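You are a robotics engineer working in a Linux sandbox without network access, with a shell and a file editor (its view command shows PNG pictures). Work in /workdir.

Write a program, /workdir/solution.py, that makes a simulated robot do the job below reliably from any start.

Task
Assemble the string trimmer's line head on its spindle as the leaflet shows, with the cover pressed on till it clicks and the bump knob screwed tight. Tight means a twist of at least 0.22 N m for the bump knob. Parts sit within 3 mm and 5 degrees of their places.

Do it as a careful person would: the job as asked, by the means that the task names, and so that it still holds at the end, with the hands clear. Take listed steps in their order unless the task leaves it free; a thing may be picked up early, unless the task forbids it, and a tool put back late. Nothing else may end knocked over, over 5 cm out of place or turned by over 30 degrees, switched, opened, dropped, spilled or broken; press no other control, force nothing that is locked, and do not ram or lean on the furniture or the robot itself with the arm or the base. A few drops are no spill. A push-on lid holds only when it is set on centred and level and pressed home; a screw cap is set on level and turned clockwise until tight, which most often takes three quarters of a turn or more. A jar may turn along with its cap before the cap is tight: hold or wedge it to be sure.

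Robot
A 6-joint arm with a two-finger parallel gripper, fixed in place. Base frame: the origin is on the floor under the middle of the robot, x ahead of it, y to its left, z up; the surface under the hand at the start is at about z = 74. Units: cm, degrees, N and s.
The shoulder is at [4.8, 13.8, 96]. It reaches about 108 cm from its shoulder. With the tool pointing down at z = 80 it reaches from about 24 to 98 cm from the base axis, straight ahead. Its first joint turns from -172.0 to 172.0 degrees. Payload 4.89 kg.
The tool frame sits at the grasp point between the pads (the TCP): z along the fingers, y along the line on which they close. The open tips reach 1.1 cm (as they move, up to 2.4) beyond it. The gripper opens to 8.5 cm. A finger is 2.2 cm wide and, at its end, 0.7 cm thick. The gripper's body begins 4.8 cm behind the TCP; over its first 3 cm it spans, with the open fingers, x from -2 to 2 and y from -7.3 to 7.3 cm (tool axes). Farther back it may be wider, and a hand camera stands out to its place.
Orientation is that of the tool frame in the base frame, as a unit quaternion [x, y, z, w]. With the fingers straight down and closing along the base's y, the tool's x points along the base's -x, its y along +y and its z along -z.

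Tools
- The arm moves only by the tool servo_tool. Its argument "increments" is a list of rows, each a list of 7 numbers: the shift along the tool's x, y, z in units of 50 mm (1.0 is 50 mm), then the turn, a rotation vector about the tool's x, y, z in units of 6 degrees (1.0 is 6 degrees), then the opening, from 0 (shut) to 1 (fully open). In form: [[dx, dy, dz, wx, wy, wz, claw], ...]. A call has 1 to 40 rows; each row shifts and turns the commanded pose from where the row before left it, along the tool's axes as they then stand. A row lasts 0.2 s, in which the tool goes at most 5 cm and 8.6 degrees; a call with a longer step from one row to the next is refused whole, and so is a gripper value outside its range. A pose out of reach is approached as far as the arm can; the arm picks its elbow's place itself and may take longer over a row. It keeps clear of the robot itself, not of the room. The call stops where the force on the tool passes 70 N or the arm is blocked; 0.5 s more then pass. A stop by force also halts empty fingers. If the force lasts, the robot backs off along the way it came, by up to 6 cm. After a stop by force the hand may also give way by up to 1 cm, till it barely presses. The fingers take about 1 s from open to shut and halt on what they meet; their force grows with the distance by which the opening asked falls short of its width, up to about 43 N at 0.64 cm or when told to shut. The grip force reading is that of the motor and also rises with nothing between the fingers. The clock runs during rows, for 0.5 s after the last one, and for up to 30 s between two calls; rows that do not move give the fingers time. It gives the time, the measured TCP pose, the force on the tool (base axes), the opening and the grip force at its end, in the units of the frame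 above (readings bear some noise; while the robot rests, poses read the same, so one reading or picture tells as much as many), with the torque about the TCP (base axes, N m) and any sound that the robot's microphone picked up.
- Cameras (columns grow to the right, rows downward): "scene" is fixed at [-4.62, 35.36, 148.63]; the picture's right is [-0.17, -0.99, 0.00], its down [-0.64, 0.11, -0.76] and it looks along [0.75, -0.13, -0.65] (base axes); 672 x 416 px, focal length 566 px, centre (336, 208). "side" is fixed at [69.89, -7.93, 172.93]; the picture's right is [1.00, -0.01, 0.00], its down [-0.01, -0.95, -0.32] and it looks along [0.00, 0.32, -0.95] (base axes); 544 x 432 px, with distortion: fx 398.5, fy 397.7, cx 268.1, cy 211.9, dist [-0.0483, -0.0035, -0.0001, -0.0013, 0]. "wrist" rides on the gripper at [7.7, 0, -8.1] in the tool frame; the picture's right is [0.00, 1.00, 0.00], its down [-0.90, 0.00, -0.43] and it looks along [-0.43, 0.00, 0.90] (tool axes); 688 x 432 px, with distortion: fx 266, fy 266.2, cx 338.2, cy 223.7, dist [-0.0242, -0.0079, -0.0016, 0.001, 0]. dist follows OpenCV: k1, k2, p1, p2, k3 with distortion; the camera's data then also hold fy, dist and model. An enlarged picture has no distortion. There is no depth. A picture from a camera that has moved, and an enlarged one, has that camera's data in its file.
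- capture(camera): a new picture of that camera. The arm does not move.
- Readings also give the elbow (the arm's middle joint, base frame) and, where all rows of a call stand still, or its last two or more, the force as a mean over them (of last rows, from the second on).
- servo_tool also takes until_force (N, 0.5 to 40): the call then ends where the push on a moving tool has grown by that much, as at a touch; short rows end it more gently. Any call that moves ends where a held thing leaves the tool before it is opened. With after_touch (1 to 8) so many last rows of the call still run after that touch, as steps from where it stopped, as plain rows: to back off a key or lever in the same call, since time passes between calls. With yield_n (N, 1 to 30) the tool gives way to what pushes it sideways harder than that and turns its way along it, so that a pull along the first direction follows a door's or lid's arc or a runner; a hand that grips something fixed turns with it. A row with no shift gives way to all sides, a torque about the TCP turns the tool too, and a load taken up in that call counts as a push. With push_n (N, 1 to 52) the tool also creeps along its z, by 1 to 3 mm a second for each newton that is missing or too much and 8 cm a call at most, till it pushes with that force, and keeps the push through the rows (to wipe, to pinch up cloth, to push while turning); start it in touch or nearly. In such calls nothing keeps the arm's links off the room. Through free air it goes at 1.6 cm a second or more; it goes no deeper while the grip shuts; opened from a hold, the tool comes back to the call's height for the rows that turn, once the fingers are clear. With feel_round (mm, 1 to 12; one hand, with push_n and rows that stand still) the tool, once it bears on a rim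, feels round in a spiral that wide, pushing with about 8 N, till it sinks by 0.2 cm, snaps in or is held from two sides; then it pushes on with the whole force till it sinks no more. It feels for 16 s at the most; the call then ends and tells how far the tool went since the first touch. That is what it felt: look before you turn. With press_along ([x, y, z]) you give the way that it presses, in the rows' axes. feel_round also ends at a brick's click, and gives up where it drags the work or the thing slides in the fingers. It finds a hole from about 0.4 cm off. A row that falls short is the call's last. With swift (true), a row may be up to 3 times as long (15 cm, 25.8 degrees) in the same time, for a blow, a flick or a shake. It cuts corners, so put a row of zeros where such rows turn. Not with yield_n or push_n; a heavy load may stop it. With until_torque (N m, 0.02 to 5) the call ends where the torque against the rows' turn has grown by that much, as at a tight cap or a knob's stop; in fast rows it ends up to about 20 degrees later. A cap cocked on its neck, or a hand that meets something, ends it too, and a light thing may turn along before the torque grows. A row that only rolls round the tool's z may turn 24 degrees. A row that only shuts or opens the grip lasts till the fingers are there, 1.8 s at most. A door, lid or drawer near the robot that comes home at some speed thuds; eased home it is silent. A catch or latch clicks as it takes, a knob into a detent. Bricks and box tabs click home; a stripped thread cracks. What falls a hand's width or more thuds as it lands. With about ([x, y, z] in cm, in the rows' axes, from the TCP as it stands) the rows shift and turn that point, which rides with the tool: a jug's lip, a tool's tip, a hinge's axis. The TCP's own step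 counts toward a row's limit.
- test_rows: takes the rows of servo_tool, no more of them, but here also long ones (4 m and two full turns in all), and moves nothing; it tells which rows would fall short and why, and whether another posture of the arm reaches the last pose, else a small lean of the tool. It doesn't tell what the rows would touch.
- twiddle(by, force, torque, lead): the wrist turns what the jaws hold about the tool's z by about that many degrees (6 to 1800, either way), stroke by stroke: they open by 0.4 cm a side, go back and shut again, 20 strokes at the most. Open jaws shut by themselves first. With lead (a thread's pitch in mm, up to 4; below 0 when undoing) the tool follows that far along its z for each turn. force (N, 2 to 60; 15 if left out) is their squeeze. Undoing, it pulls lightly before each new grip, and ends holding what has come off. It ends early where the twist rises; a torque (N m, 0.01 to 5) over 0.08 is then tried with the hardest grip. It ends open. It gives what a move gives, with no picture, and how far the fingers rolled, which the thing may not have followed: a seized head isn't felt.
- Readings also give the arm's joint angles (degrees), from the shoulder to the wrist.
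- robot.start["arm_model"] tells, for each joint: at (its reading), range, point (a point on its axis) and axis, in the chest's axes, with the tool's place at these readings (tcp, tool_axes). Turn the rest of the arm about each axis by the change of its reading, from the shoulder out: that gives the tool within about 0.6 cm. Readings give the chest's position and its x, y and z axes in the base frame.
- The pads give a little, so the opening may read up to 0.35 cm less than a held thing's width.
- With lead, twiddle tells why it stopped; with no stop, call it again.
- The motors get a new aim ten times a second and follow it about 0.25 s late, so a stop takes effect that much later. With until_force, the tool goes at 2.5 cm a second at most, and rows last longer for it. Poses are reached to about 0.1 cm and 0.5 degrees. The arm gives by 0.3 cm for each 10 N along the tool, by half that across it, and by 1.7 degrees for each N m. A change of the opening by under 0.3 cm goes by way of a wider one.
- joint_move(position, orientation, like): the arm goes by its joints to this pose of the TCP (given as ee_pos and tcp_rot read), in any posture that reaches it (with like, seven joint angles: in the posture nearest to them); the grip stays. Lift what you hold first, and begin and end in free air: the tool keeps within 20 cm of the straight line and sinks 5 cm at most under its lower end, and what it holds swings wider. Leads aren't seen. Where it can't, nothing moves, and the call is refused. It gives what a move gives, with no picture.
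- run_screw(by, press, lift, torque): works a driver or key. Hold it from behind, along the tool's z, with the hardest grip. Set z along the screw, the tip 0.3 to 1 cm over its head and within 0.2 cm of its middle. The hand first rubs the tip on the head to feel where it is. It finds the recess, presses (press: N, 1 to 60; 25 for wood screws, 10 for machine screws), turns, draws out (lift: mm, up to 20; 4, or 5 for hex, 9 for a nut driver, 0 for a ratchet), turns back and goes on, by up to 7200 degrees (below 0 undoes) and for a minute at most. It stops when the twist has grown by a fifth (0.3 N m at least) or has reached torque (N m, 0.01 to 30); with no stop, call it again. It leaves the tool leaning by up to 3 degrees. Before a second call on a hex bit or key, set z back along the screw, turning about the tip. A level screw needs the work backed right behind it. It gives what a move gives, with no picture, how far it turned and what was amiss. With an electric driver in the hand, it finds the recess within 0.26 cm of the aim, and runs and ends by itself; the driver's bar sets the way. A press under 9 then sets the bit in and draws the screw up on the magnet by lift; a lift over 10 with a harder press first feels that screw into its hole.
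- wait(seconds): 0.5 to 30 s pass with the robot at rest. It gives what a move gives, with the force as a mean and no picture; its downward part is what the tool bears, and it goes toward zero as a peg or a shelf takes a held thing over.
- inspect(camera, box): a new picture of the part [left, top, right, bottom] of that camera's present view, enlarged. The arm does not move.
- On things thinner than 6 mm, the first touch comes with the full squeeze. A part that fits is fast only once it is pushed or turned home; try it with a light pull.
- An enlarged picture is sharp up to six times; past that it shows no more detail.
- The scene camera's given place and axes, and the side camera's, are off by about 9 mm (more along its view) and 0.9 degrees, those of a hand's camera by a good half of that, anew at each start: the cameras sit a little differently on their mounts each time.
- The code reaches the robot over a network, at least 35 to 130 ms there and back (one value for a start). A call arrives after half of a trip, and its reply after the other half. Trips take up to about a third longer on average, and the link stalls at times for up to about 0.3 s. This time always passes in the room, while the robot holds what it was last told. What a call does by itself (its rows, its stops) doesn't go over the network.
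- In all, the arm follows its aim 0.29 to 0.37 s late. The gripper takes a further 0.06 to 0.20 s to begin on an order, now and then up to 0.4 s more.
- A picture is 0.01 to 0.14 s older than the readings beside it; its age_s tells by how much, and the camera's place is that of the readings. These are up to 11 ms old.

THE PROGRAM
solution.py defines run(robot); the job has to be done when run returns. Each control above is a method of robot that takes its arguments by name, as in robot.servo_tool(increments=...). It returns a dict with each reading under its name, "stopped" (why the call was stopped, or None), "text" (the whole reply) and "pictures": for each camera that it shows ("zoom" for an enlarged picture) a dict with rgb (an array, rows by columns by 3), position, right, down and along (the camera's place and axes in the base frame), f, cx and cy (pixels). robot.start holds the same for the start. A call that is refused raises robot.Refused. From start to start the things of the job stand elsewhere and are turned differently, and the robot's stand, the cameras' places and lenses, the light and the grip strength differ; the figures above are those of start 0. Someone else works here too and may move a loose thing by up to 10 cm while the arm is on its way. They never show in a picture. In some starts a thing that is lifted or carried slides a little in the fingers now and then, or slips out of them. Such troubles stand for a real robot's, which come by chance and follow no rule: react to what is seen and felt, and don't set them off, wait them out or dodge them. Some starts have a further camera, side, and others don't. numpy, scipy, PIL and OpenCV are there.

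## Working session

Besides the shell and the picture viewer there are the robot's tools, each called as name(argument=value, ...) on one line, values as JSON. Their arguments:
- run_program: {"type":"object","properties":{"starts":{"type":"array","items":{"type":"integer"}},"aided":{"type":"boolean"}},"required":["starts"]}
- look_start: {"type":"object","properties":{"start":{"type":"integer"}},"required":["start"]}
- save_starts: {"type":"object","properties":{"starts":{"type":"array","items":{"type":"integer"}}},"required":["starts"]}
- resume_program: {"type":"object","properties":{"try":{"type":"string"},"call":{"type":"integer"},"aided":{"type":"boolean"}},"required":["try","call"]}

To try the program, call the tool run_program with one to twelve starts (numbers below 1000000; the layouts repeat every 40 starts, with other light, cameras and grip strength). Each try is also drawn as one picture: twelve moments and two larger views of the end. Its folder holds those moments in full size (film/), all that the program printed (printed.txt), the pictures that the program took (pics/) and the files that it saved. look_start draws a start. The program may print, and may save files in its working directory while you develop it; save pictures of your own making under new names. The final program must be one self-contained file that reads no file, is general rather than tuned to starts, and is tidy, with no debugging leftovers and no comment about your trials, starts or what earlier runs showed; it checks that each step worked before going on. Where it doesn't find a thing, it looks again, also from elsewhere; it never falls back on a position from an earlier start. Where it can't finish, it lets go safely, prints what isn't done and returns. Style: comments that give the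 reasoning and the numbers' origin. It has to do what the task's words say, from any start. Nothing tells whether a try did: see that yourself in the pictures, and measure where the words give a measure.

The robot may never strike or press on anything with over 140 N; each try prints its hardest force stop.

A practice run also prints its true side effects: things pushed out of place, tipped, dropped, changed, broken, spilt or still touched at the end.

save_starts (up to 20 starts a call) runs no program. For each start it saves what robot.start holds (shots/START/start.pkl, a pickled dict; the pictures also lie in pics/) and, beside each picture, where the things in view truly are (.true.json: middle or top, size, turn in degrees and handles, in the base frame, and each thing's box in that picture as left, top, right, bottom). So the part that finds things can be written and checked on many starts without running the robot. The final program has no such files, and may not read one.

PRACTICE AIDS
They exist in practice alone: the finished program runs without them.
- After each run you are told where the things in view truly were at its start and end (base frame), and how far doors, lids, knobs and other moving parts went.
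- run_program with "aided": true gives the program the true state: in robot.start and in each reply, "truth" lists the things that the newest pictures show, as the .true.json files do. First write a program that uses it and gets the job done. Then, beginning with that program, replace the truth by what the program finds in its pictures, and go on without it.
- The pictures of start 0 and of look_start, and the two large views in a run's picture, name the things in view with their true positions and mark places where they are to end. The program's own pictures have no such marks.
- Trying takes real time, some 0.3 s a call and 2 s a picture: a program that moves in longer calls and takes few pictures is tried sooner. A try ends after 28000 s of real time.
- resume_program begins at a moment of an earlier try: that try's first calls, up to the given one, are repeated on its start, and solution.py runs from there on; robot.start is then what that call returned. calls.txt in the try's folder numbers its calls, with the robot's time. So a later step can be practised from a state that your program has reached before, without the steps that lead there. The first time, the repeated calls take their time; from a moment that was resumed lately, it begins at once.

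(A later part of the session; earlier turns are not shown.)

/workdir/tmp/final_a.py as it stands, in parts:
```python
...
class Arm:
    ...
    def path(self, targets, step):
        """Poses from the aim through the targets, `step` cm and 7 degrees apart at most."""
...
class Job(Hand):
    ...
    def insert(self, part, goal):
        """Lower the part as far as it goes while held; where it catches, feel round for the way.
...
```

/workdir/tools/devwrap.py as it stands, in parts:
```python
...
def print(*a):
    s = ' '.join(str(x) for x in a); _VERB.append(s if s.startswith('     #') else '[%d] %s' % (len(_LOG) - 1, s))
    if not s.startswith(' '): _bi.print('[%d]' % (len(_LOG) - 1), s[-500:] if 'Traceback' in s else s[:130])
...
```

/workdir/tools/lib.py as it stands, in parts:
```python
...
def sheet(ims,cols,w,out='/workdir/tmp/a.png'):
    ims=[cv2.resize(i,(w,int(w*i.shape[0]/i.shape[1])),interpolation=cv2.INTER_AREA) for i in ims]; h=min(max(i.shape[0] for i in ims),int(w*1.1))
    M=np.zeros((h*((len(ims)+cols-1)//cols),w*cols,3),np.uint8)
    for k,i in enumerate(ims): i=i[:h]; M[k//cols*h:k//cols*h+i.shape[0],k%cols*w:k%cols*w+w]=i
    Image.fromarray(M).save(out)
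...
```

```bash
cd /workdir; cat src/70_job.py src/40_arm.py src/45_eyes.py
```

```text
# --------------------------------------------------------------------- job

MOST_TRIES = 6      # for one part


class Job(Hand):
    def __init__(self, robot):
        super().__init__(robot)
        self.todo = [HOUSING, EYELET, EYELET, SPRING, SPOOL, COVER, KNOB]
        self.last_place = None      # where the part in work was last known to be

    def lacks(self, part):
        return [kind for kind, _ in self.loose].count(part) < self.todo.count(part)

    def find(self, part):
        """The pose of a loose part, which from now on no longer counts as an obstacle."""
        if self.lacks(part):
            self.survey(self.todo)
        if self.lacks(part):
            self.hunt(part, self.last_place)
        if part not in dict(self.loose):
            self.mistaken = []
            raise Setback(f"the {part.name} was not found")
        _, pose = self.loose.pop([kind for kind, _ in self.loose].index(part))
        self.last_place = pose
        taken_as_flat = tilt_of(pose) < 0.1 and self.height(pose) < 0.1
        if taken_as_flat and self.clearance(apply(raised(pose, 0.3), part.hull)) < 0:
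            slanted = self.examine(part, pose)      # one side rests on something
            return pose if slanted is None else slanted
        return pose

    def fetch(self, part):
        """Take the part up properly, if need be by way of a better place on the bench."""
        for _ in range(4):
            self.pick(part, self.find(part))
            if not self.hold.regrips:
                return
            self.set_down()
        raise Setback(f"the {part.name} cannot be held properly")

    def goal(self, part):
        """Where the held part belongs; for an eyelet, the nearest empty slot."""
        if part is not EYELET:
            on_pins = self.fixture @ upright(0, 0, part.seat, 90)
            return self.facing(on_pins, 180 if part.keyed else 1)
        housing, latest = self.mounted[0][1], self.mounted[-1][1]
        slots = [housing @ shift(side * SLOT_RADIUS, 0, part.seat - DISC_Z) for side in SIDES]
        empty = [slot for slot in slots if apart(slot, latest) > 1]
        return self.facing(min(empty, key=lambda slot: apart(slot, self.arm.pose)), 180)

    def insert(self, part, goal):
        """Lower the part as far as it goes while held; where it catches, feel round for the way.

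        An eyelet slides the last stretch by itself, as the fingers would meet the rim. The
        cover may come to rest on its catches, and the knob does on the thread's start.
        """
        short = {EYELET: 1.3, COVER: 0.2, KNOB: 0.88}.get(part, 0.17)
        high = part.entry - part.seat
        self.arm.lower(self.tool_for(raised(goal, high + 0.35)))
        for attempt in range(10):
            if attempt % 2:
                self.arm.press(8, feel_round=3)
            else:       # line it up out of contact, as it may have shifted in the fingers
                self.arm.settle(self.tool_for(raised(goal, high + 0.35)))
                self.arm.lower(self.tool_for(raised(goal, short - 0.4)), step=0.2)
            high = self.height(self.watch_hold()) - part.seat
            if high < short:
                return
        raise Setback(f"the {part.name} would not go in")

    def latch(self):
        """Press the cover home. It clicks at about 5 N, so it often has by now."""
        for force in (20, 35):
            self.arm.press(force)
            if "snap" in self.arm.heard:
                return
        raise Setback("the cover did not click on")

    def screw(self, goal):
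        """Turn the knob down its M8 x 1.25 thread, about six turns, to well over 0.22 N m."""
        arm = self.arm
        arm.press(8, [[0, 0, 0, 0, 0, 1.4]] * 14, until_torque=0.3)     # 1/3 turn starts the thread
        for _ in range(8):
            arm.note(self.robot.twiddle(by=600, force=30, torque=0.35, lead=1.25))
            arm.aim, arm.opening, self.part = arm.pose, arm.width, None
            if arm.width < KNOB.width:      # the fingers end wider than what they held
                raise Slipped()
            if "rose to the torque" in str(arm.reply["stopped"]):
                return
            grip = apply(goal, (0, 0, 0.6 + tip_reach(KNOB.width)))
            arm.settle(shift(*grip) @ fingers_down(yaw_of(arm.pose) + 180), 0.1)
        raise Setback("the knob did not get tight")

    def check_seat(self, part, goal):
        """The part's pose if pictures from two or more sides show it at its goal, else None."""
        self.arm.opening = FULL_OPEN
        shape, screens = (EYELET_TOP, []) if part is EYELET else (part, self.things())
        views = []
        for swing, lean in ((-45, 10), (45, 10), (0, 20), (0, -17)):
            self.go_look(apply(self.fixture, (0, 0, 7.5)), 20, swing, lean)
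            views.append(self.eyes.look(apply(goal, part.middle), part.radius + 1, screens))
            if len(views) > 1:
                rough, _ = match(views, shape, [raised(goal, 0.5)], 0.3, 0.05, rise=0.7)
                pose, found = best_fit(views, shape, [goal, rough],
                                       (0.1, 0.1, 0.3, 0, 0, 3 * part.keyed))
                # An empty slot has half of an eyelet's edges, but not its colour.
                there = found > 0.58 and all(right_colour(view, shape, pose) for view in views)
                if there and max(apart(pose, goal), abs(pose - goal)[2, 3]) < 0.3:
                    return raised(pose, goal[2, 3] - pose[2, 3])
        return None

    def mount(self, part, goal):
        if not self.on_thread():
            top = part.entry if part is EYELET else SPINDLE_Z
            self.carry(raised(goal, top - part.seat + 1.5))
            self.insert(part, goal)
        if part is COVER:
            self.latch()
        if part is KNOB:
            self.screw(goal)
        self.release()

    def fit(self, part):
        self.fetch(part)
        goal, self.arm.heard = self.goal(part), ""
        try:
            self.mount(part, goal)
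        except Slipped:
            # From right over its place it may have dropped in, which the check will show.
            needs_hand = part is KNOB or part is COVER and "snap" not in self.arm.heard
            if needs_hand or apart(self.arm.pose, goal) > 4:
                raise
            self.recover()
        self.last_place = goal
        pose = self.check_seat(part, goal)
        if pose is None:
            raise Setback(f"the {part.name} is not seen in its place")
        self.mounted.append((part, pose))

    def recover(self):
        """Free the hand after a setback."""
        if self.holding():
            return self.set_down()
        if self.part:
            self.part, self.last_place = None, self.arm.pose
        if self.height(self.arm.pose) < 16:
            self.arm.move(backed(self.arm.pose, 4), step=1.5)

    def assemble(self):
        self.find_fixture()
        self.find_leaflet()
        self.last_place, setbacks = self.fixture, 0
        while self.todo:
            try:
                if setbacks:
                    self.recover()
                self.fit(self.todo[0])
                self.todo.pop(0)
                setbacks = 0
            except Exception as why:        # also a refused call, or a fit with nothing to go on
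                setbacks += 1
                if setbacks == MOST_TRIES:
                    raise
                print(f"Trying again: {why}")

    def withdraw(self):
        """Put down what is still held and take the hand well clear."""
        for _ in range(3 * (self.fixture is not None)):
            with contextlib.suppress(Setback, self.robot.Refused):
                self.recover()
                return self.go_look(self.fixture[:3, 3], 42)


def run(robot):
    job = Job(robot)
    try:
        job.assemble()
        print("The line head is assembled, with the cover latched and the knob tight.")
    except Exception as why:        # whatever went wrong, the hand still has to be freed
        print(f"Gave up: {why}. Not done: {', '.join(part.name for part in job.todo)}.")
    job.withdraw()

# --------------------------------------------------------------------- arm

class Arm:
    """Moves the tool to poses, by way of servo_tool's relative rows."""

    def __init__(self, robot):
        self.robot = robot
        self.heard = ""
        self.bias = np.zeros(3)
        self.note(robot.start)
        self.aim = self.pose
        self.opening = min(FULL_OPEN, self.width)
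        # Link lengths from the arm's own description, measured in the plane of the arm.
        model = robot.start["arm_model"]
        base, _, _, elbow, wrist, _, _ = np.array(model["point"])
        normal, outward = np.array(model["axis"][1]), -np.array(model["axis"][5])
        to_tool = np.array(model["tcp"]) - wrist
        self.shoulder = base + robot.start["chest position"]
        self.stretch = sum(np.linalg.norm(np.cross(link, normal))
                           for link in (elbow - base, wrist - elbow))
        self.wrist_link = to_tool @ outward
        self.tool_link = (np.array(model["tcp"]) - model["point"][5]) @ model["axis"][6]
        self.side_step = (np.array(model["point"][5]) - base) @ normal

    def note(self, reply):
        self.reply = reply
        self.pose = shift(*reply["ee_pos"] - self.bias)
        self.pose[:3, :3] = Rotation.from_quat(reply["tcp_rot"]).as_matrix()
        self.width = reply["gripper_width"]
        self.heard += str(reply.get("heard", ""))

    def rebias(self, bias):
        """From now on take this much off the position readings."""
        change, self.bias = shift(*self.bias - bias), bias
        self.pose, self.aim = change @ self.pose, change @ self.aim

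    def bearing(self, point):
        """The first joint's angle with the wrist over this point."""
        x, y = np.asarray(point[:2]) - self.shoulder[:2]
        return np.degrees(np.arctan2(y, x) - np.arcsin(min(1, self.side_step / np.hypot(x, y))))

    def posture(self, pose):
        """For a tool pose: the first joint's angle, the last one's and the wrist's three joints."""
        centre = apply(pose, (0, 0, -self.tool_link))
        first = self.bearing(centre)
        normal = turn("z", first)[:3, 1]
        inward = unit(np.cross(normal, pose[:3, 2]))
        roll = np.degrees(np.arctan2(-inward @ pose[:3, 1], inward @ pose[:3, 0]))
        links = [centre, self.wrist_link * inward, -self.side_step * normal]
        return first, roll, np.cumsum(links, 0)

    def reaches(self, pose):
        """With a margin: the last joint ends at 175 degrees, and a straight elbow is slow."""
        _, roll, wrist = self.posture(pose)
        return abs(roll) < 168 and 22 < np.linalg.norm(wrist[2] - self.shoulder) < self.stretch - 1

    def drawn_in(self, pose):
        """The pose, moved towards the shoulder if it lies beyond the arm's stretch."""
        span = self.posture(pose)[2][2] - self.shoulder
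        excess = np.hypot(*span[:2]) - np.sqrt((self.stretch - 0.7) ** 2 - span[2] ** 2)
        return shift(*-max(excess, 0) * unit(span[:2])) @ pose

    def body(self, pose, opening):
        """Points on the hand and on the wrist's joints, which are taken as 13 cm balls."""
        ball = 6.5 * unit(np.mgrid[-1:1:4j, -1:1:4j, -1:1:4j].reshape(3, -1).T)
        return np.vstack([apply(pose, hand_points(round(opening, 1))),
                          *(joint + ball for joint in self.posture(pose)[2])])

    def path(self, targets, step):
        """Poses from the aim through the targets, `step` cm and 7 degrees apart at most."""
        poses = [self.aim]
        for target in targets:
            # The wrist cannot roll past its end, so the heading may have to go the long way.
            start, unswung = poses[-1], target.copy()
            (first0, roll0, _), (first1, roll1, _) = self.posture(start), self.posture(target)
            swing = (first1 - roll1) - (first0 - roll0)
            unswung[:3, :3] = (turn("z", -swing) @ target)[:3, :3]
            angle = abs(swing) + np.degrees(np.linalg.norm(rotvec(inverse(start) @ unswung)))
            length = np.linalg.norm(target[:3, 3] - start[:3, 3])
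            count = int(max(length / step, angle / 7)) + 1
            for share in np.arange(1, count + 1) / count:
                pose = blend(start, unswung, share)
                pose[:3, :3] = (turn("z", share * swing) @ pose)[:3, :3]
                poses.append(pose)
        return poses

    def rows(self, targets, step):
        poses = self.path(targets, step)
        changes = [inverse(a) @ b for a, b in zip(poses, poses[1:])]
        return [[*change[:3, 3] / 5, *np.degrees(rotvec(change)) / 6] for change in changes]

    def send(self, rows, **options):
        """Run rows at the present opening; tells why they were cut short, or None."""
        rows = [[*map(float, row), float(self.opening / FULL_OPEN)] for row in rows]
        for first in range(0, len(rows), 40):
            self.note(self.robot.servo_tool(increments=rows[first:first + 40], **options))
            if "left the tool" in str(self.reply["stopped"]):
                self.aim = self.pose
                raise Slipped()
            if self.reply["stopped"] or "out of reach" in self.reply["text"]:
                return self.reply["stopped"] or "out of reach"
        return None

    def move(self, *targets, step=3.5, **options):
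        """Go through the targets; tells why the move was cut short, or None."""
        rest = [] if options else [np.zeros(6)]     # the arm follows a third of a second late
        cut = self.send(self.rows(targets, step) + rest, **options)
        # Rows count from the commanded pose, which is not reported. The tool scatters by
        # 0.1 cm round it, so half of what is missed is put down to the aim; a stop resets it.
        self.aim = blend(targets[-1], self.pose, 1.0 if cut else 0.5)
        return cut

    def settle(self, target, within=0.05, tries=6):
        """Repeat a short move till the reading agrees, since single moves scatter."""
        for _ in range(tries):
            if apart(self.pose, target) < within and abs(self.pose[2, 3] - target[2, 3]) < 0.1:
                break
            self.move(target, step=1.0)

    def lower(self, target, force=5, step=0.4):
        """A slow move that ends at a touch; tells whether it was cut short."""
        return bool(self.move(target, step=step, until_force=force))

    def press(self, force, rows=(np.zeros(6),) * 6, **options):
        self.send(rows, push_n=force, **options)
        self.aim = self.pose

    def grip(self, opening):
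        self.opening = min(opening, FULL_OPEN)
        self.send([np.zeros(6)])


CAMERA = shift(7.7, 0, -8.06) @ turn("y", -25.46) @ turn("z", 90)    # as given, in the tool frame


def viewpoint(point, heading, distance, lean=0.0):
    """The tool pose that shows the point 17 degrees off the fingers' line, clear of them."""
    pose = shift(*point) @ fingers_down(heading, lean)
    return pose @ shift(*-CAMERA[:3, 3] - distance * turn("y", -17)[:3, 2])


class Eyes:
    """Takes pictures with the hand camera."""

    def __init__(self, robot, arm):
        self.robot, self.arm = robot, arm
        self.finder = View(robot.start["pictures"]["wrist"])
        self.mount = np.zeros(7)
        self.offsets = []
        self.bench_colour = None

    def look(self, point=None, radius=None, screens=()):
        """An undistorted picture: of everything, or enlarged to `radius` cm round a point."""
        size = self.finder.size
        middle, half = size / 2, size / 2
        if point is not None:
            self.finder.given = self.arm.pose @ CAMERA
            self.finder.remount(self.mount)
            pixels = self.finder.project(point + radius * np.vstack([np.eye(3), -np.eye(3)])
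                                         @ self.finder.pose[:3, :3].T)
            half = half * np.clip((np.ptp(pixels, axis=0) / size).max(), 1 / 6, 1)
            middle = np.clip((pixels.min(0) + pixels.max(0)) / 2, half, size - half)
        box = [int(round(edge)) for edge in (*middle - half, *middle + half)]
        picture = self.robot.inspect(camera="wrist", box=box)["pictures"]["zoom"]
        view = View(picture, self.mount, screens)
        view.tool, view.bench_colour = view.given @ inverse(CAMERA), self.bench_colour
        view.screens.append((hand_shape(self.arm.width), view.tool))
        # The arm's readings and the camera's place disagree by a steady millimetre.
        self.offsets.append(self.arm.reply["ee_pos"] - view.tool[:3, 3])
        self.arm.rebias(np.mean(self.offsets[-8:], axis=0))
        return view

    def calibrate(self, views, poses):
        """Fit the mount and one pose of the fixture to views that each show it at `poses`.

        Gives that pose and the share of the fixture's outline that lies on edges.
        """
        # How far off they may be: the mount's shift, turn and focal length; the fixture.
        leeway = np.r_[0.5, 0.5, 0.5, 0.01, 0.01, 0.01, 0.002, 2, 2, 1, 5]
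        first = np.r_[poses[0][:3, 3], yaw_of(poses[0])]

        def adopt(change):
            self.mount = (change * leeway)[:7]
            for view in views:
                view.remount(self.mount)
            return upright(*first + (change * leeway)[7:])

        def residuals(change):
            pose = adopt(change)
            off = np.concatenate([misses(view, pose, edges) for view, edges in zip(views, traced)])
            return np.r_[robust(off), change]

        change = np.zeros(len(leeway))
        for reach in (4, 4, 2.5):
            traced = [view.trace(FIXTURE, pose, reach) for view, pose in zip(views, poses)]
            fit = least_squares(residuals, change, method="lm", max_nfev=600)
            change = fit.x
            poses = [adopt(change)] * len(views)
        return poses[0], (abs(fit.fun) < 1).sum() / sum(len(edges[0]) for edges in traced)
```

```bash
cd /workdir; wc -l runs/045_start22/calls.txt; ls runs/045_start22/pics | wc -l; ls runs/045_start22/pics | head -5; ls runs/045_start22/pics | tail -5; grep -n -i "left the tool\|stop" runs/045_start22/calls.txt | cut -c1-200 | head -20; sed -n 1,5p runs/045_start22/calls.txt | cut -c1-200; cat tools/lib.py; cat build.py; cat tools/t_hold.py
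```

```text
839 runs/045_start22/calls.txt
1270
000_scene.json
000_scene.png
000_side.json
000_side.png
000_wrist.json
890_zoom.png
892_zoom.json
892_zoom.png
895_zoom.json
895_zoom.png
1 6.7 s servo_tool
2 6.8 s inspect
3 7.0 s inspect
4 11.1 s servo_tool
5 11.2 s inspect
import glob, sys, pickle, json, os
import numpy as np
from PIL import Image
np.set_printoptions(precision=3,suppress=True,linewidth=180)
SRC=''.join(open(f).read() for f in sorted(glob.glob('/workdir/src/[0-9]*.py')))
open('/workdir/tmp/_all.py','w').write(SRC)
exec(compile(SRC,'/workdir/tmp/_all.py','exec'))
def shots():
    for i in sorted(int(x) for x in os.listdir('/workdir/shots')):
        s=pickle.load(open(f'/workdir/shots/{i}/start.pkl','rb')); th={}
        for f in glob.glob(f'/workdir/shots/{i}/pics/*.true.json'):
            for t in json.load(open(f))['things']: th[(t['name'],tuple(t['centre']))]=t
        yield i,s,list(th.values())
def overlay(view,items,text=''):
    im=view.rgb.copy()
    for shape,pose in items:
        for u in view.outline(shape,pose)[1]: cv2.circle(im,(int(u[0]*16),int(u[1]*16)),14,(255,0,255),-1,cv2.LINE_AA,4)
    cv2.putText(im,text,(4,22),0,0.8,(0,0,0),4); cv2.putText(im,text,(4,22),0,0.8,(0,255,255),2)
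    return im
def sheet(ims,cols,w,out='/workdir/tmp/a.png'):
    ims=[cv2.resize(i,(w,int(w*i.shape[0]/i.shape[1])),interpolation=cv2.INTER_AREA) for i in ims]; h=min(max(i.shape[0] for i in ims),int(w*1.1))
    M=np.zeros((h*((len(ims)+cols-1)//cols),w*cols,3),np.uint8)
    for k,i in enumerate(ims): i=i[:h]; M[k//cols*h:k//cols*h+i.shape[0],k%cols*w:k%cols*w+w]=i
    Image.fromarray(M).save(out)
class Run:
    def __init__(s,d):
        s.d=d if d.startswith('/') else '/workdir/runs/'+d; s.log,s.ev=pickle.load(open(s.d+'/log.pkl','rb')); s.name=os.path.basename(s.d)
        c=[e for e in s.ev if e['kind']=='cal']
        if c: s.mount,s.fix=c[0]['mount'],c[0]['fix']
        s.pics=[i for i,(n,k,r) in enumerate(s.log) if i and r['pictures']]
        s.files=sorted((f for f in glob.glob(s.d+'/pics/*.png') if '/000_' not in f),key=lambda f:int(os.path.basename(f).split('_')[0]))[-len(s.pics):]; assert len(s.files)==len(s.pics),(len(s.files),len(s.pics))
    def pic(s,i,cam=None):
        P=s.log[i][2]['pictures']; cam=cam or list(P)[0]; p=dict(P[cam]); p['rgb']=np.array(Image.open(s.files[s.pics.index(i)] if i else f'{s.d}/pics/000_{cam}.png').convert('RGB')); return p
    def reading(s,i):
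        while 'ee_pos' not in s.log[i][2]: i-=1
        return s.log[i][2]
    def view(s,i):
        v=View(s.pic(i),s.mount); v.tool=v.given@inverse(CAMERA); v.width=s.reading(i)['gripper_width']; v.screens.append((hand_shape(v.width),v.tool)); v.call=i; return v
    def truth(s):
        th={}
        for n,k,r in s.log:
            for t in r.get('truth',[]): th[t['name'],tuple(t['centre'])]=t
        return list(th.values())
def runs(*pats): return [Run(d) for p in pats for d in sorted(glob.glob('/workdir/runs/'+p),key=lambda d:(d.split('_')[0],int(d.split('start')[1])))]
SH=dict(housing=HOUSING,eyelet=EYELET,spring=SPRING,spool=SPOOL,cover=COVER,knob=KNOB,fixture=FIXTURE)
TN={'line head housing':HOUSING,'line eyelet':EYELET,'feed spring':SPRING,'wound line spool':SPOOL,'spool cover':COVER,'bump knob':KNOB}
def P_(p): return '(%.2f %.2f %.2f y%.1f t%.1f)' % (*p[:3, 3], yaw_of(p), tilt_of(p))
import glob, sys
src='\n\n\n'.join(open(f).read().strip('\n') for f in sorted(glob.glob('/workdir/src/[0-9]*.py')))+'\n'
for extra in sys.argv[1:]:
    src+=open(f'/workdir/tools/{extra}.py').read()
open('/workdir/solution.py','w').write(src.rstrip()+'\n')
compile(src,'solution.py','exec'); print(len(src.splitlines()),'lines')
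import sys, time; sys.path.insert(0,'/workdir/tools')
from lib import *
r=Run('042_start133')
class R: start=dict(r.log[0][2])
R.start['pictures']={'wrist':r.pic(0,'wrist')}
j=Job(R); j.fixture=r.fix
fur=[e for e in r.ev if e['kind']=='leaflet'][0]['furniture']
j.furniture=list(zip((FIXTURE,LEAFLET),fur)); j.mounted=[(HOUSING,r.fix@upright(0,0,5,90))]
rng=np.random.default_rng(0)
print('case', j.plan_hold(EYELET,r.fix@upright(-0.2,-3.35,5.4,88)) is not None)
for name,rest in (('standing',np.eye(4)),('lying',EYELET.lying)):
    n=ok=0; t=time.time()
    while n<12:
        p=r.fix@upright(*rng.uniform(-4.5,4.5,2),5.42,rng.uniform(0,360))@rest
        if j.clearance(apply(p,EYELET.core))<0.03 or np.linalg.norm(apply(inverse(r.fix)@p,EYELET.middle)[:2])>4.3: continue
        n+=1; ok+=j.plan_hold(EYELET,p) is not None
    print(name,ok,n,round((time.time()-t)/n,2))
t=time.time(); h=j.plan_hold(EYELET,r.fix@upright(0,20,0,30)); print(h.width,h.regrips,round(time.time()-t,2))
```

```bash
cd /workdir; cat src/30_view.py src/35_find.py
```

```text
# ---------------------------------------------------------------- pictures

FAINTEST_EDGE = 2.5     # colour levels a pixel; the grain of the smoothed pictures stays below
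FEWEST_POINTS = 60      # of the 100 to 300 on an outline; a smaller piece fits almost anywhere


class View:
    """One picture with its camera.

    `mount` corrects the given camera: a shift, a rotation vector and a relative error of
    the focal length. `screens` are (shape, pose) pairs known to stand in the line of sight.
    """

    def __init__(self, picture, mount=np.zeros(7), screens=()):
        self.rgb = picture["rgb"]
        self.size = np.array(self.rgb.shape[1::-1])
        self.given = shift(*picture["position"])
        axes = np.array([picture["right"], picture["down"], picture["along"]]).T
        self.given[:3, :3] = Rotation.from_matrix(axes).as_matrix()
        self.given_focal = np.array([picture["f"], picture.get("fy", picture["f"])])
        self.centre = np.array([picture["cx"], picture["cy"]]) - 0.5
        self.bulge = picture.get("dist", [0.0])[0]
        self.screens = list(screens)
        self.smooth = cv2.GaussianBlur(self.rgb.astype(np.float32), (0, 0), 0.8)
        self.edge_maps = functools.lru_cache(1)(self.edge_maps)
        self.remount(mount)

    def remount(self, mount):
        self.pose = self.given @ nudge(mount)
        self.focal = self.given_focal * (1 + mount[6])
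        self.eye = self.pose[:3, 3]

    def project(self, points):
        local = (np.asarray(points) - self.eye) @ self.pose[:3, :3]
        flat = local[..., :2] / np.maximum(local[..., 2:], 0.1)
        if self.bulge:      # only whole pictures have it, and they serve rough searches only
            flat = flat * (1 + self.bulge * np.minimum((flat ** 2).sum(-1, keepdims=True), 2.5))
        return flat * self.focal + self.centre

    def pixels_per_cm(self, point):
        return self.focal[0] / max(1, (point - self.eye) @ self.pose[:3, 2])

    def shows(self, points, grown=0.03):
        """Which points fall inside the picture and behind no screen."""
        pixels = self.project(points)
        shown = ((pixels > 3) & (pixels < self.size - 4)).all(1)
        for shape, pose in self.screens:
            back = inverse(pose)
            shown &= ~shape.hides(apply(back, points), apply(back, self.eye), grown)
        return shown

    def sample(self, image, pixels):
        return cv2.remap(image, pixels.astype(np.float32), None, cv2.INTER_LINEAR,
                         borderMode=cv2.BORDER_REPLICATE)

    def outline(self, shape, pose):
        """Visible edge points (shape's frame), their pixels and their normals in the picture."""
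        edges = shape.outline(apply(inverse(pose), self.eye))
        edges = edges[self.shows(apply(pose, edges[:, :3]))]
        pixels = self.project(apply(pose, edges[:, :3]))
        along = unit(self.project(apply(pose, edges[:, :3] + 0.01 * edges[:, 3:])) - pixels)
        return edges[:, :3], pixels, along[:, ::-1] * (-1, 1)

    def trace(self, shape, pose, reach):
        """Seek each model edge within `reach` pixels across it.

        Gives the model points, the normals, the pixels found and the colour step there.
        """
        points, pixels, normals = self.outline(shape, pose)
        if not len(points):
            return points, normals, pixels, np.zeros(0)
        steps = np.arange(-np.ceil(reach) - 1, np.ceil(reach) + 1.1, 0.5)
        across = pixels[:, None] + steps[:, None] * normals[:, None]
        along = (normals[:, ::-1] * (1, -1))[:, None]
        colour = np.mean([self.sample(self.smooth, across + k * along) for k in range(-2, 3)], 0)
        slope = np.linalg.norm(colour[:, 2:] - colour[:, :-2], axis=2)
        before, here, after = slope[:, :-2], slope[:, 1:-1], slope[:, 2:]
        steps = steps[2:-2]
        # The root keeps a faint edge in the right place ahead of a strong one beside it.
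        merit = np.sqrt(here) * (here >= before) * (here > after) * np.exp(-(steps / reach) ** 2)
        best = np.arange(len(points)), merit.argmax(1)
        a, b, c = before[best], here[best], after[best]
        offset = steps[best[1]] + 0.5 * np.clip(0.5 * (a - c) / (a - 2 * b + c - 1e-6), -1, 1)
        return points, normals, pixels + offset[:, None] * normals, b * (merit[best] > 0)

    def edge_maps(self, scale, border):
        """For 12 directions of the normal: how surely such an edge lies within a pixel (0..1)."""
        small = cv2.resize(self.smooth, None, fx=scale, fy=scale, interpolation=cv2.INTER_AREA)
        gx, gy = (cv2.Scharr(small, cv2.CV_32F, *order) / 32 for order in ((1, 0), (0, 1)))
        xx, yy, xy = (gx * gx).sum(2), (gy * gy).sum(2), (gx * gy).sum(2)
        strength, angle = np.sqrt(xx + yy), 0.5 * np.arctan2(2 * xy, xx - yy)
        # A soft shadow is as steep as its surroundings; a true edge stands out from them.
        around = cv2.GaussianBlur(strength, (0, 0), 2.5)
        sure = np.clip(strength / (0.8 * around + 1.5 + np.median(strength)) - 0.6, 0, 1)
        cross = cv2.getStructuringElement(cv2.MORPH_CROSS, (3, 3))
        return [np.pad(cv2.dilate(sure * np.cos(angle - k * np.pi / 12) ** 16, cross), border)
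                for k in range(12)]

    def votes(self, shape, pose, shifts, scale, span):
        """For each shift of the pose, how many outline points lie on edges; and of how many."""
        points, pixels, normals = self.outline(shape, pose)
        if not len(points):
            return np.zeros(shifts.shape[:2]), 0
        maps = self.edge_maps(scale, span + 1)
        corners = np.rint((pixels + 0.5) * scale + 0.5).astype(int)
        kinds = np.rint(np.arctan2(normals[:, 1], normals[:, 0]) * 12 / np.pi).astype(int) % 12
        hits = sum(maps[k][v:v + 2 * span + 1, u:u + 2 * span + 1]
                   for (u, v), k in zip(corners, kinds))
        middle = apply(pose, points.mean(0))
        offsets = (self.project(middle + shifts) - self.project(middle)) * scale
        return self.sample(np.pad(hits, 1), offsets + span + 1), len(points)


def match(views, shape, guesses, radius, grain, rise=0.0, allows=None):
    """Try each guessed pose up to `radius` aside and `rise` up or down, in steps of `grain`.

    `allows` may rule out shifts. Gives the best pose and the share of its outline on edges.
    """
    aside = np.linspace(-radius, radius, 2 * int(radius / grain) + 3)
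    up = np.linspace(-rise, rise, int(rise / grain) + 1)
    shifts = np.stack(np.meshgrid(aside, aside, up), -1).reshape(len(aside), -1, 3)
    scales = [min(1.0, 1 / (grain * view.pixels_per_cm(guesses[0][:3, 3]))) for view in views]
    span = int((radius + rise / 2) / grain) + 1
    allowed = allows(shifts) if allows else 1
    best, best_score = guesses[0], 0.0
    for guess in guesses:
        hits, counts = zip(*(view.votes(shape, guess, shifts, scale, span)
                             for view, scale in zip(views, scales)))
        score = allowed * sum(hits) / max(sum(counts), FEWEST_POINTS * len(views))
        if score.max() > best_score:
            best, best_score = shift(*shifts.reshape(-1, 3)[score.argmax()]) @ guess, score.max()
    return best, best_score


def misses(view, pose, traced):
    """Pixels by which the model edges, at this pose, miss the traced ones."""
    points, normals, pixels, strength = traced
    off = ((view.project(apply(pose, points)) - pixels) * normals).sum(1)
    return off[strength > FAINTEST_EDGE]


def robust(off):
    """Residuals whose squares give Cauchy's loss, so that stray edges hardly pull."""
    return np.sign(off) * np.sqrt(np.log1p(off ** 2))


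def refine(views, shape, pose, leeway, reaches=(0.25, 0.12, 0.06), axes=None):
    """Fit the pose to the edges, which are sought within shrinking reaches (cm).

    `leeway` gives, for the three shifts (cm) and turns (degrees) along `axes` (a pose;
    the base's axes at the shape by default), how far it may plausibly be off; 0 fixes it.
    Gives the pose and the share of the outline that was found.
    """
    axes = shift(*pose[:3, 3]) if axes is None else axes
    leeway = np.r_[leeway[:3], np.radians(leeway[3:])]
    free = np.eye(6)[leeway > 0] * leeway
    local = inverse(axes) @ pose
    change = np.zeros(len(free))

    def moved(by):
        return axes @ nudge(by @ free) @ local

    for reach in reaches:
        spans = [max(2.0, reach * view.pixels_per_cm(pose[:3, 3])) for view in views]
        traced = [view.trace(shape, moved(change), span) for view, span in zip(views, spans)]

        def residuals(by):
            at = moved(by)
            off = np.concatenate([3 * misses(view, at, edges) / span
                                  for view, edges, span in zip(views, traced, spans)])
            return np.r_[robust(off), by]

        change = least_squares(residuals, change, method="lm", max_nfev=200).x
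    hits = sum((abs(misses(view, moved(change), edges)) < 0.6 * span).sum()
               for view, edges, span in zip(views, traced, spans))
    return moved(change), hits / max(20, sum(len(edges[0]) for edges in traced))


def best_fit(views, shape, guesses, leeway, **options):
    """Refine each guess; gives the best pose and the share of the outline found for it."""
    return max((refine(views, shape, guess, leeway, **options) for guess in guesses),
               key=lambda fit: fit[1])

def peaks(image, spacing, least):
    """Indices of the local maxima above `least`, highest first."""
    found = np.argwhere((image == ndimage.maximum_filter(image, spacing)) & (image > least))
    return found[np.argsort(-image[tuple(found.T)])]


def plate_guesses(view):
    """Poses at which a whole picture, laid flat on the bench, shows a plate-sized green patch."""
    cell, corner = 0.5, np.array([-60.0, -115.0])       # the map spans the arm's reach
    grid = np.stack(np.mgrid[0:360, 0:460], -1) * cell + corner
    points = np.dstack([grid, np.full(grid.shape[:2], BENCH_Z + PLATE_Z)])
    pixels = view.project(points)
    red, green, blue = view.sample(view.smooth, pixels).transpose(2, 0, 1) + 4
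    # Bench and walls are reddish, the robot's caps bluish, and the housing's green lacks blue.
    patch = (green > 1.12 * red) & (green > 1.03 * blue) & (blue > 0.5 * green)
    patch = (patch & ((pixels > 0) & (pixels < view.size - 1)).all(2)).astype(np.float32)
    offsets = np.stack(np.mgrid[-34:35, -34:35], -1) * cell
    half = np.array([(PLATE_BACK - PLATE_FRONT) / 2, PLATE_SIDE])
    yaws = np.arange(0, 180, 6)
    scores = []
    for yaw in yaws:
        outside = (abs(offsets @ turn("z", yaw)[:2, :2]) - half).max(2)
        border, surround = (outside < 0) & (outside > -3), (outside > 0.5) & (outside < 3.5)
        scores.append(cv2.filter2D(patch, -1, border / border.sum() - surround / surround.sum()))
    for i, j in peaks(np.max(scores, 0), 31, 0.2):
        middle = upright(*grid[i, j], BENCH_Z, yaws[np.argmax([s[i, j] for s in scores])])
        if middle[:2, 0] @ grid[i, j] < 0:      # the spindle's end faces the robot
            middle = middle @ turn("z", 180)
        yield middle @ shift(-(PLATE_BACK + PLATE_FRONT) / 2)


def leaflet_pose(views, fixture):
    """The pose of the leaflet behind the fixture, or None."""
    guesses = [fixture @ upright(x, y, 0, yaw) @ turn("y", LEAFLET_LEAN)
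               for x in range(17, 33, 5) for y in range(-15, 16, 5) for yaw in range(-21, 22, 3)]
    for view in views:
        pose, _ = match([view], LEAFLET, guesses, 3.0, 0.4)
        pose, found = refine(views, LEAFLET, pose, (2, 2, 0, 0, 0, 5), (1.5, 0.8, 0.5))
        if found > 0.7:
            return pose
    return None


def bench_colour(view, fixture):
    points = apply(fixture, np.mgrid[-15:15, -40:40, 0:1].reshape(3, -1).T)
    return np.median(view.sample(view.smooth, view.project(points[view.shows(points)])[None])[0], 0)


def tints(view):
    """Red, green and blue relative to the bench's, which cancels the camera's colour cast."""
    return ((view.smooth + 4) / (view.bench_colour + 4)).transpose(2, 0, 1)


def painted(view):
    """Patches too dark or too colourful for steel, which ranges from the bench's hue to white."""
    red, green, blue = tints(view)
    odd = (green < 0.35) | (abs(np.log(green / red) - 0.03) > 0.3) | (blue < 0.6 * red)
    return ndimage.binary_opening(odd)


def marks(view, part):
    """Pixels that look like the part. Steel mirrors the bench, so only sharp edges tell it."""
    red, green, blue = tints(view)
    if part is HOUSING:
        return (green > 1.2 * red) & (green > 0.8 * blue)
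    if part is SPOOL:
        return (red > 1.5 * green) | ((blue > 1.15 * red) & (blue > 1.1) & (red > 0.7))
    if part is COVER:
        return (green < 0.55) & (blue > 1.15 * green)
    if part is KNOB:
        return (blue < 0.55 * green) & (red > green)
    grey = view.smooth.mean(2)
    sharp = abs(grey - cv2.GaussianBlur(grey, (0, 0), 2.0))
    sharp = (sharp > 1.5 + 4 * np.median(sharp)) & ~ndimage.binary_dilation(painted(view), None, 5)
    return ndimage.binary_closing(sharp, iterations=5)


def sightings(view, part, fixture):
    """Places on the bench with a patch of the part's look and size, likeliest first."""
    cell = 0.25
    grid = np.stack(np.mgrid[-22:36:cell, -52:52:cell, 0:1], -1)[:, :, 0]    # this job's bench
    points = apply(fixture, grid + part.middle)
    shown = view.shows(points.reshape(-1, 3), grown=0.4).reshape(grid.shape[:2])
    flat = view.sample(marks(view, part).astype(np.float32), view.project(points)) * shown
    radii = np.hypot(*np.mgrid[-36:37, -36:37]) * cell
    inside, around = radii < part.radius, abs(radii - part.radius - 1.2) < 0.5
    merit = cv2.filter2D(flat, -1, inside / inside.sum() - around / around.sum())
    merit = cv2.GaussianBlur(merit, (0, 0), 1.5)
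    guesses = [fixture @ shift(*grid[i, j])
               for i, j in peaks(merit, int(3 * part.radius / cell), 0.2)]
    return [guess for guess in guesses if apart(guess, view.pose) < 34]     # not too slanting


def right_colour(view, part, pose):
    """Tells the part from things of a like outline, such as a brass piece from an eyelet."""
    inside, pixels = np.zeros(view.rgb.shape[:2], np.uint8), view.outline(part, pose)[1]
    if len(pixels) < 3:
        return False
    cv2.fillConvexPoly(inside, cv2.convexHull(pixels.astype(np.int32)), 1)
    if part in (EYELET, EYELET_TOP):
        return painted(view)[inside > 0].mean() < 0.35
    return part is not KNOB or marks(view, part)[inside > 0].mean() > 0.25


def true_way_up(views, part, pose):
    """The knob's outline is much the same either way up, but only its foot has a hole."""
    if part is KNOB:
        flipped = pose @ shift(z=1.48) @ turn("y", 180)     # its fluted band stays where it is
        if match(views, KNOB_HOLE, [flipped], 0.5, 0.06, rise=0.2)[1] > 0.7 and tilt_of(pose) < 60:
            return flipped
    return pose


def rough_fit(view, part, middle, things):
    """The best pose, at any slant, within 3.2 cm of a point and at its height; and its score."""
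    screened = copy.copy(view)
    screened.screens = view.screens + things
    alike = (marks(view, part) if part is KNOB else ~painted(view)) | (not part.stubby)
    alike, across = alike.astype(np.float32), int(1.6 * part.radius * view.pixels_per_cm(middle))

    def allows(shifts):
        """Not under other things, nor where a small part's colour is lacking."""
        points = middle + shifts
        shown = screened.shows(points.reshape(-1, 3) + UP).reshape(points.shape[:2])
        return shown & (view.sample(cv2.blur(alike, (across, across)), view.project(points)) > 0.12)

    pose, score = match([view], part, part.attitudes(middle, 10), 3.2, part.grain, allows=allows)
    if score:
        pose, score = match([screened], part, [pose], 0.1, part.grain)
    return pose, score * view.sample(alike, view.project(apply(pose, part.core))[None]).mean()
```

```bash
cd /workdir; cat > tools/t22.py <<'E'
import sys; sys.path.insert(0,'/workdir/tools')
from lib import *
d='/workdir/runs/045_start22/pics'
fs=sorted(glob.glob(d+'/*_zoom.json'),key=lambda f:int(os.path.basename(f).split('_')[0]))
P=np.array([57.0,26.9,74.8]); out=[]
for f in fs:
    p=json.load(open(f))
    if not out and f==fs[0]: print(p)
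    loc=np.array([p['right'],p['down'],p['along']])@(P-p['position'])
    u=loc[:2]/loc[2]*p['f']+(p['cx'],p['cy'])
    ppc=p['f']/loc[2]
    if abs(u[0]-344)<120 and abs(u[1]-216)<100 and ppc>30: out.append((f,round(ppc)))
print([(os.path.basename(f)[:3],k) for f,k in out])
ims=[]
for f,k in out[:12]:
    im=np.array(Image.open(f[:-5]+'.png').convert('RGB')); cv2.putText(im,os.path.basename(f)[:3],(4,22),0,0.8,(0,255,255),2); ims.append(im)
sheet(ims,3,500)
E
python tools/t22.py; cat tools/devwrap.py | head -120
```

```text
{'position': [54.83, 17.32, 113.43], 'right': [-0.6822, 0.7312, -0.0004], 'down': [0.6602, 0.6162, 0.4296], 'along': [0.3144, 0.2927, -0.903], 'f': 603.8, 'cx': 348.7, 'cy': 276.7, 'age_s': 0.04}
[('134', 40), ('152', 41), ('191', 40), ('206', 38), ('235', 61), ('238', 60), ('240', 61), ('242', 61), ('244', 60), ('403', 42), ('414', 58), ('416', 58), ('418', 58), ('420', 58), ('423', 58), ('558', 42), ('568', 58), ('571', 58), ('573', 58), ('575', 58), ('577', 59), ('704', 42), ('715', 58), ('717', 58), ('719', 58), ('721', 58), ('723', 59), ('876', 42), ('886', 58), ('888', 58), ('890', 58), ('892', 58), ('895', 59)]


# ---- development logging (not part of the final program)
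import pickle as _pk, time as _time, traceback as _tb
np.set_printoptions(precision=3, suppress=True, linewidth=200)
_LOG = []; _EV = []; _TRUTH = []
import builtins as _bi
_VERB = []
def print(*a):
    s = ' '.join(str(x) for x in a); _VERB.append(s if s.startswith('     #') else '[%d] %s' % (len(_LOG) - 1, s))
    if not s.startswith(' '): _bi.print('[%d]' % (len(_LOG) - 1), s[-500:] if 'Traceback' in s else s[:130])
class _Proxy:
    def __init__(s, robot):
        s._r = robot; s.start = robot.start; s.Refused = robot.Refused
        _LOG.append(('start', {}, s._strip(robot.start)))
    def _strip(s, r):
        r2 = dict(r)
        if 'truth' in r: _TRUTH[:] = r['truth']
        for p in r.get('pictures', {}).values(): p['call'] = len(_LOG)
        r2['pictures'] = {k: {a: b for a, b in p.items() if a != 'rgb'} for k, p in r.get('pictures', {}).items()}
        return r2
    def __getattr__(s, name):
        def f(**kw):
            r = getattr(s._r, name)(**kw)
            _LOG.append((name, kw, s._strip(r)))
            if 'ee_pos' in r and (r['stopped'] or len(kw) > 1 or 'heard' in r or 'out of reach' in r['text']):
                ex = {k: v for k, v in r.items() if k not in ('time','ee_pos','tcp_rot','wrist_force','ft_torque','gripper_width','gripper_force','joint angles','elbow','chest position','chest axes','text','pictures','truth','stops so far') and v and not k.startswith(('joints allow', 'stopped in'))}
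                print('     #%d t%.0f' % (len(_LOG) - 1, r['time']), name[:5], {k: (np.round(v, 2).tolist()) for k, v in kw.items() if k != 'increments'}, r['ee_pos'], 'F', r['wrist_force'], 'w', r['gripper_width'], str(ex)[:260])
            return r
        return f
def _P(p): return '(%.2f %.2f %.2f y%.1f t%.1f)' % (*p[:3, 3], yaw_of(p), tilt_of(p))
_vinit = View.__init__
def _vi(self, picture, *a, **k):
    _vinit(self, picture, *a, **k); self.call = picture.get('call')
View.__init__ = _vi
_match, _refine = match, refine
def _nm(s): return getattr(s, 'name', type(s).__name__.lower())
def match(views, shape, guesses, *a, **k):
    p, s = _match(views, shape, guesses, *a, **k)
    _EV.append(dict(kind='match', calls=[v.call for v in views], shape=_nm(shape), guess=guesses[0], pose=p, score=s, cam=[(v.pose, v.focal) for v in views], where=[f.name for f in _tb.extract_stack()[-5:-1]]))
    return p, s
def refine(views, shape, pose, *a, **k):
    p, s = _refine(views, shape, pose, *a, **k)
    m = _EV[-1]['score'] if _EV and _EV[-1]['kind'] == 'match' else -1
    _EV.append(dict(kind='refine', calls=[v.call for v in views], shape=_nm(shape), guess=pose, pose=p, score=s, match=m, args=(a, k), cam=[(v.pose, v.focal) for v in views], where=[f.name for f in _tb.extract_stack()[-5:-1]]))
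    return p, s
_run = run
def run(robot):
    t = _time.process_time()
    try: _run(_Proxy(robot))
    except Exception: print(_tb.format_exc())
    finally:
        print('cpu', round(_time.process_time() - t, 1), 'calls', len(_LOG), 'time', [r['time'] for n, k, r in _LOG if 'time' in r][-1])
        open('verbose.txt', 'w').write('\n'.join(_VERB) + '\n')
        _pk.dump((_LOG, _EV), open('log.pkl', 'wb'))
_cal = Bench.calibrate
def _cal2(self, guess):
    ok = _cal(self, guess); _EV.append(dict(kind='cal', mount=self.eyes.mount, fix=self.fixture, furniture=[p for s, p in self.furniture]))
    print(' CAL' if ok else 'CAL', ok, _P(self.fixture), [_P(inverse(self.fixture) @ p) for s, p in self.furniture[1:]])
    return ok
Bench.calibrate = _cal2
_sur = Bench.survey
def _sur2(self, *a, **k):
    n = len(_LOG); r = _sur(self, *a, **k)
    print('   survey', len(_LOG) - n, 'calls', ' '.join('%s(%.0f,%.0f)' % (p.name, *(inverse(self.fixture) @ q)[:2, 3]) + (' TILT %.0f' % tilt_of(q) if tilt_of(q) > 1 else '') for p, q in self.loose))
    return r
Bench.survey = _sur2
_fit = Job.fit
def _fit2(self, part):
    print(' FIT', part.name); _EV.append(dict(kind='fit', call=len(_LOG), shape=part.name)); return _fit(self, part)
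Job.fit = _fit2
_ph = Hand.plan_hold
def _ph2(self, part, pose):
    h = _ph(self, part, pose)
    if _tb.extract_stack()[-2].name == 'free_spots': return h
    if h is None: return print("   no hold", apply(inverse(self.fixture) @ pose, part.middle).round(1), tilt_of(pose).round())
    t = pose @ h.tool
    print('   hold lean %.0f swing %.0f w %.1f room %.2f regrips %s' % (180 - tilt_of(t), wrap(yaw_of(t) + 180 - yaw_of(self.fixture)), h.width, self.clearance(apply(t, hand_points(h.opening))), h.regrips)); return h
Hand.plan_hold = _ph2
_fl = Bench.find_leaflet
def _fl2(self):
    _fl(self); print(' leaflet' if self.furniture[1:] else 'NO LEAFLET', [_P(inverse(self.fixture) @ p) for s, p in self.furniture[1:]]); _EV.append(dict(kind='leaflet', furniture=[p for s, p in self.furniture]))
Bench.find_leaflet = _fl2
_wh = Hand.watch_hold
def _wh2(self):
    h = self.held; n = len(_EV); p = _wh(self); d = (self.held - h)[:3, 3]; a = np.degrees(rotvec(self.held @ inverse(h)))
    print('   watch', self.part.name, 'h%.2f' % self.height(p), d.round(2), a.round(1), [round(float(e['score']), 2) for e in _EV[n:]], 'SLID' if abs(d).max() > 0.1 or abs(a).max() > 1 else ''); return p
Hand.watch_hold = _wh2
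_cs = Job.check_seat
def _cs2(self, part, goal):
    n = len(_EV); p = _cs(self, part, goal); e = max((e for e in _EV[n:] if e['kind'] == 'refine'), key=lambda e: e['score'])
    print('   seat', part.name, (e['pose'] - goal)[:3, 3].round(2), round(e['score'], 2), p is not None); return p
Job.check_seat = _cs2
_ex = Bench.examine
def _ex2(self, part, guess):
    n = len(_EV); p = _ex(self, part, guess); F = lambda q: '%s t%.0f' % (apply(inverse(self.fixture) @ q, part.middle).round(1), tilt_of(q))
    print('   examine' if p is None else 'examine', part.name, F(guess), '->', F(_EV[-1]['pose']), [round(float(e['score']), 2) for e in _EV[n:]]); return p
Bench.examine = _ex2
```

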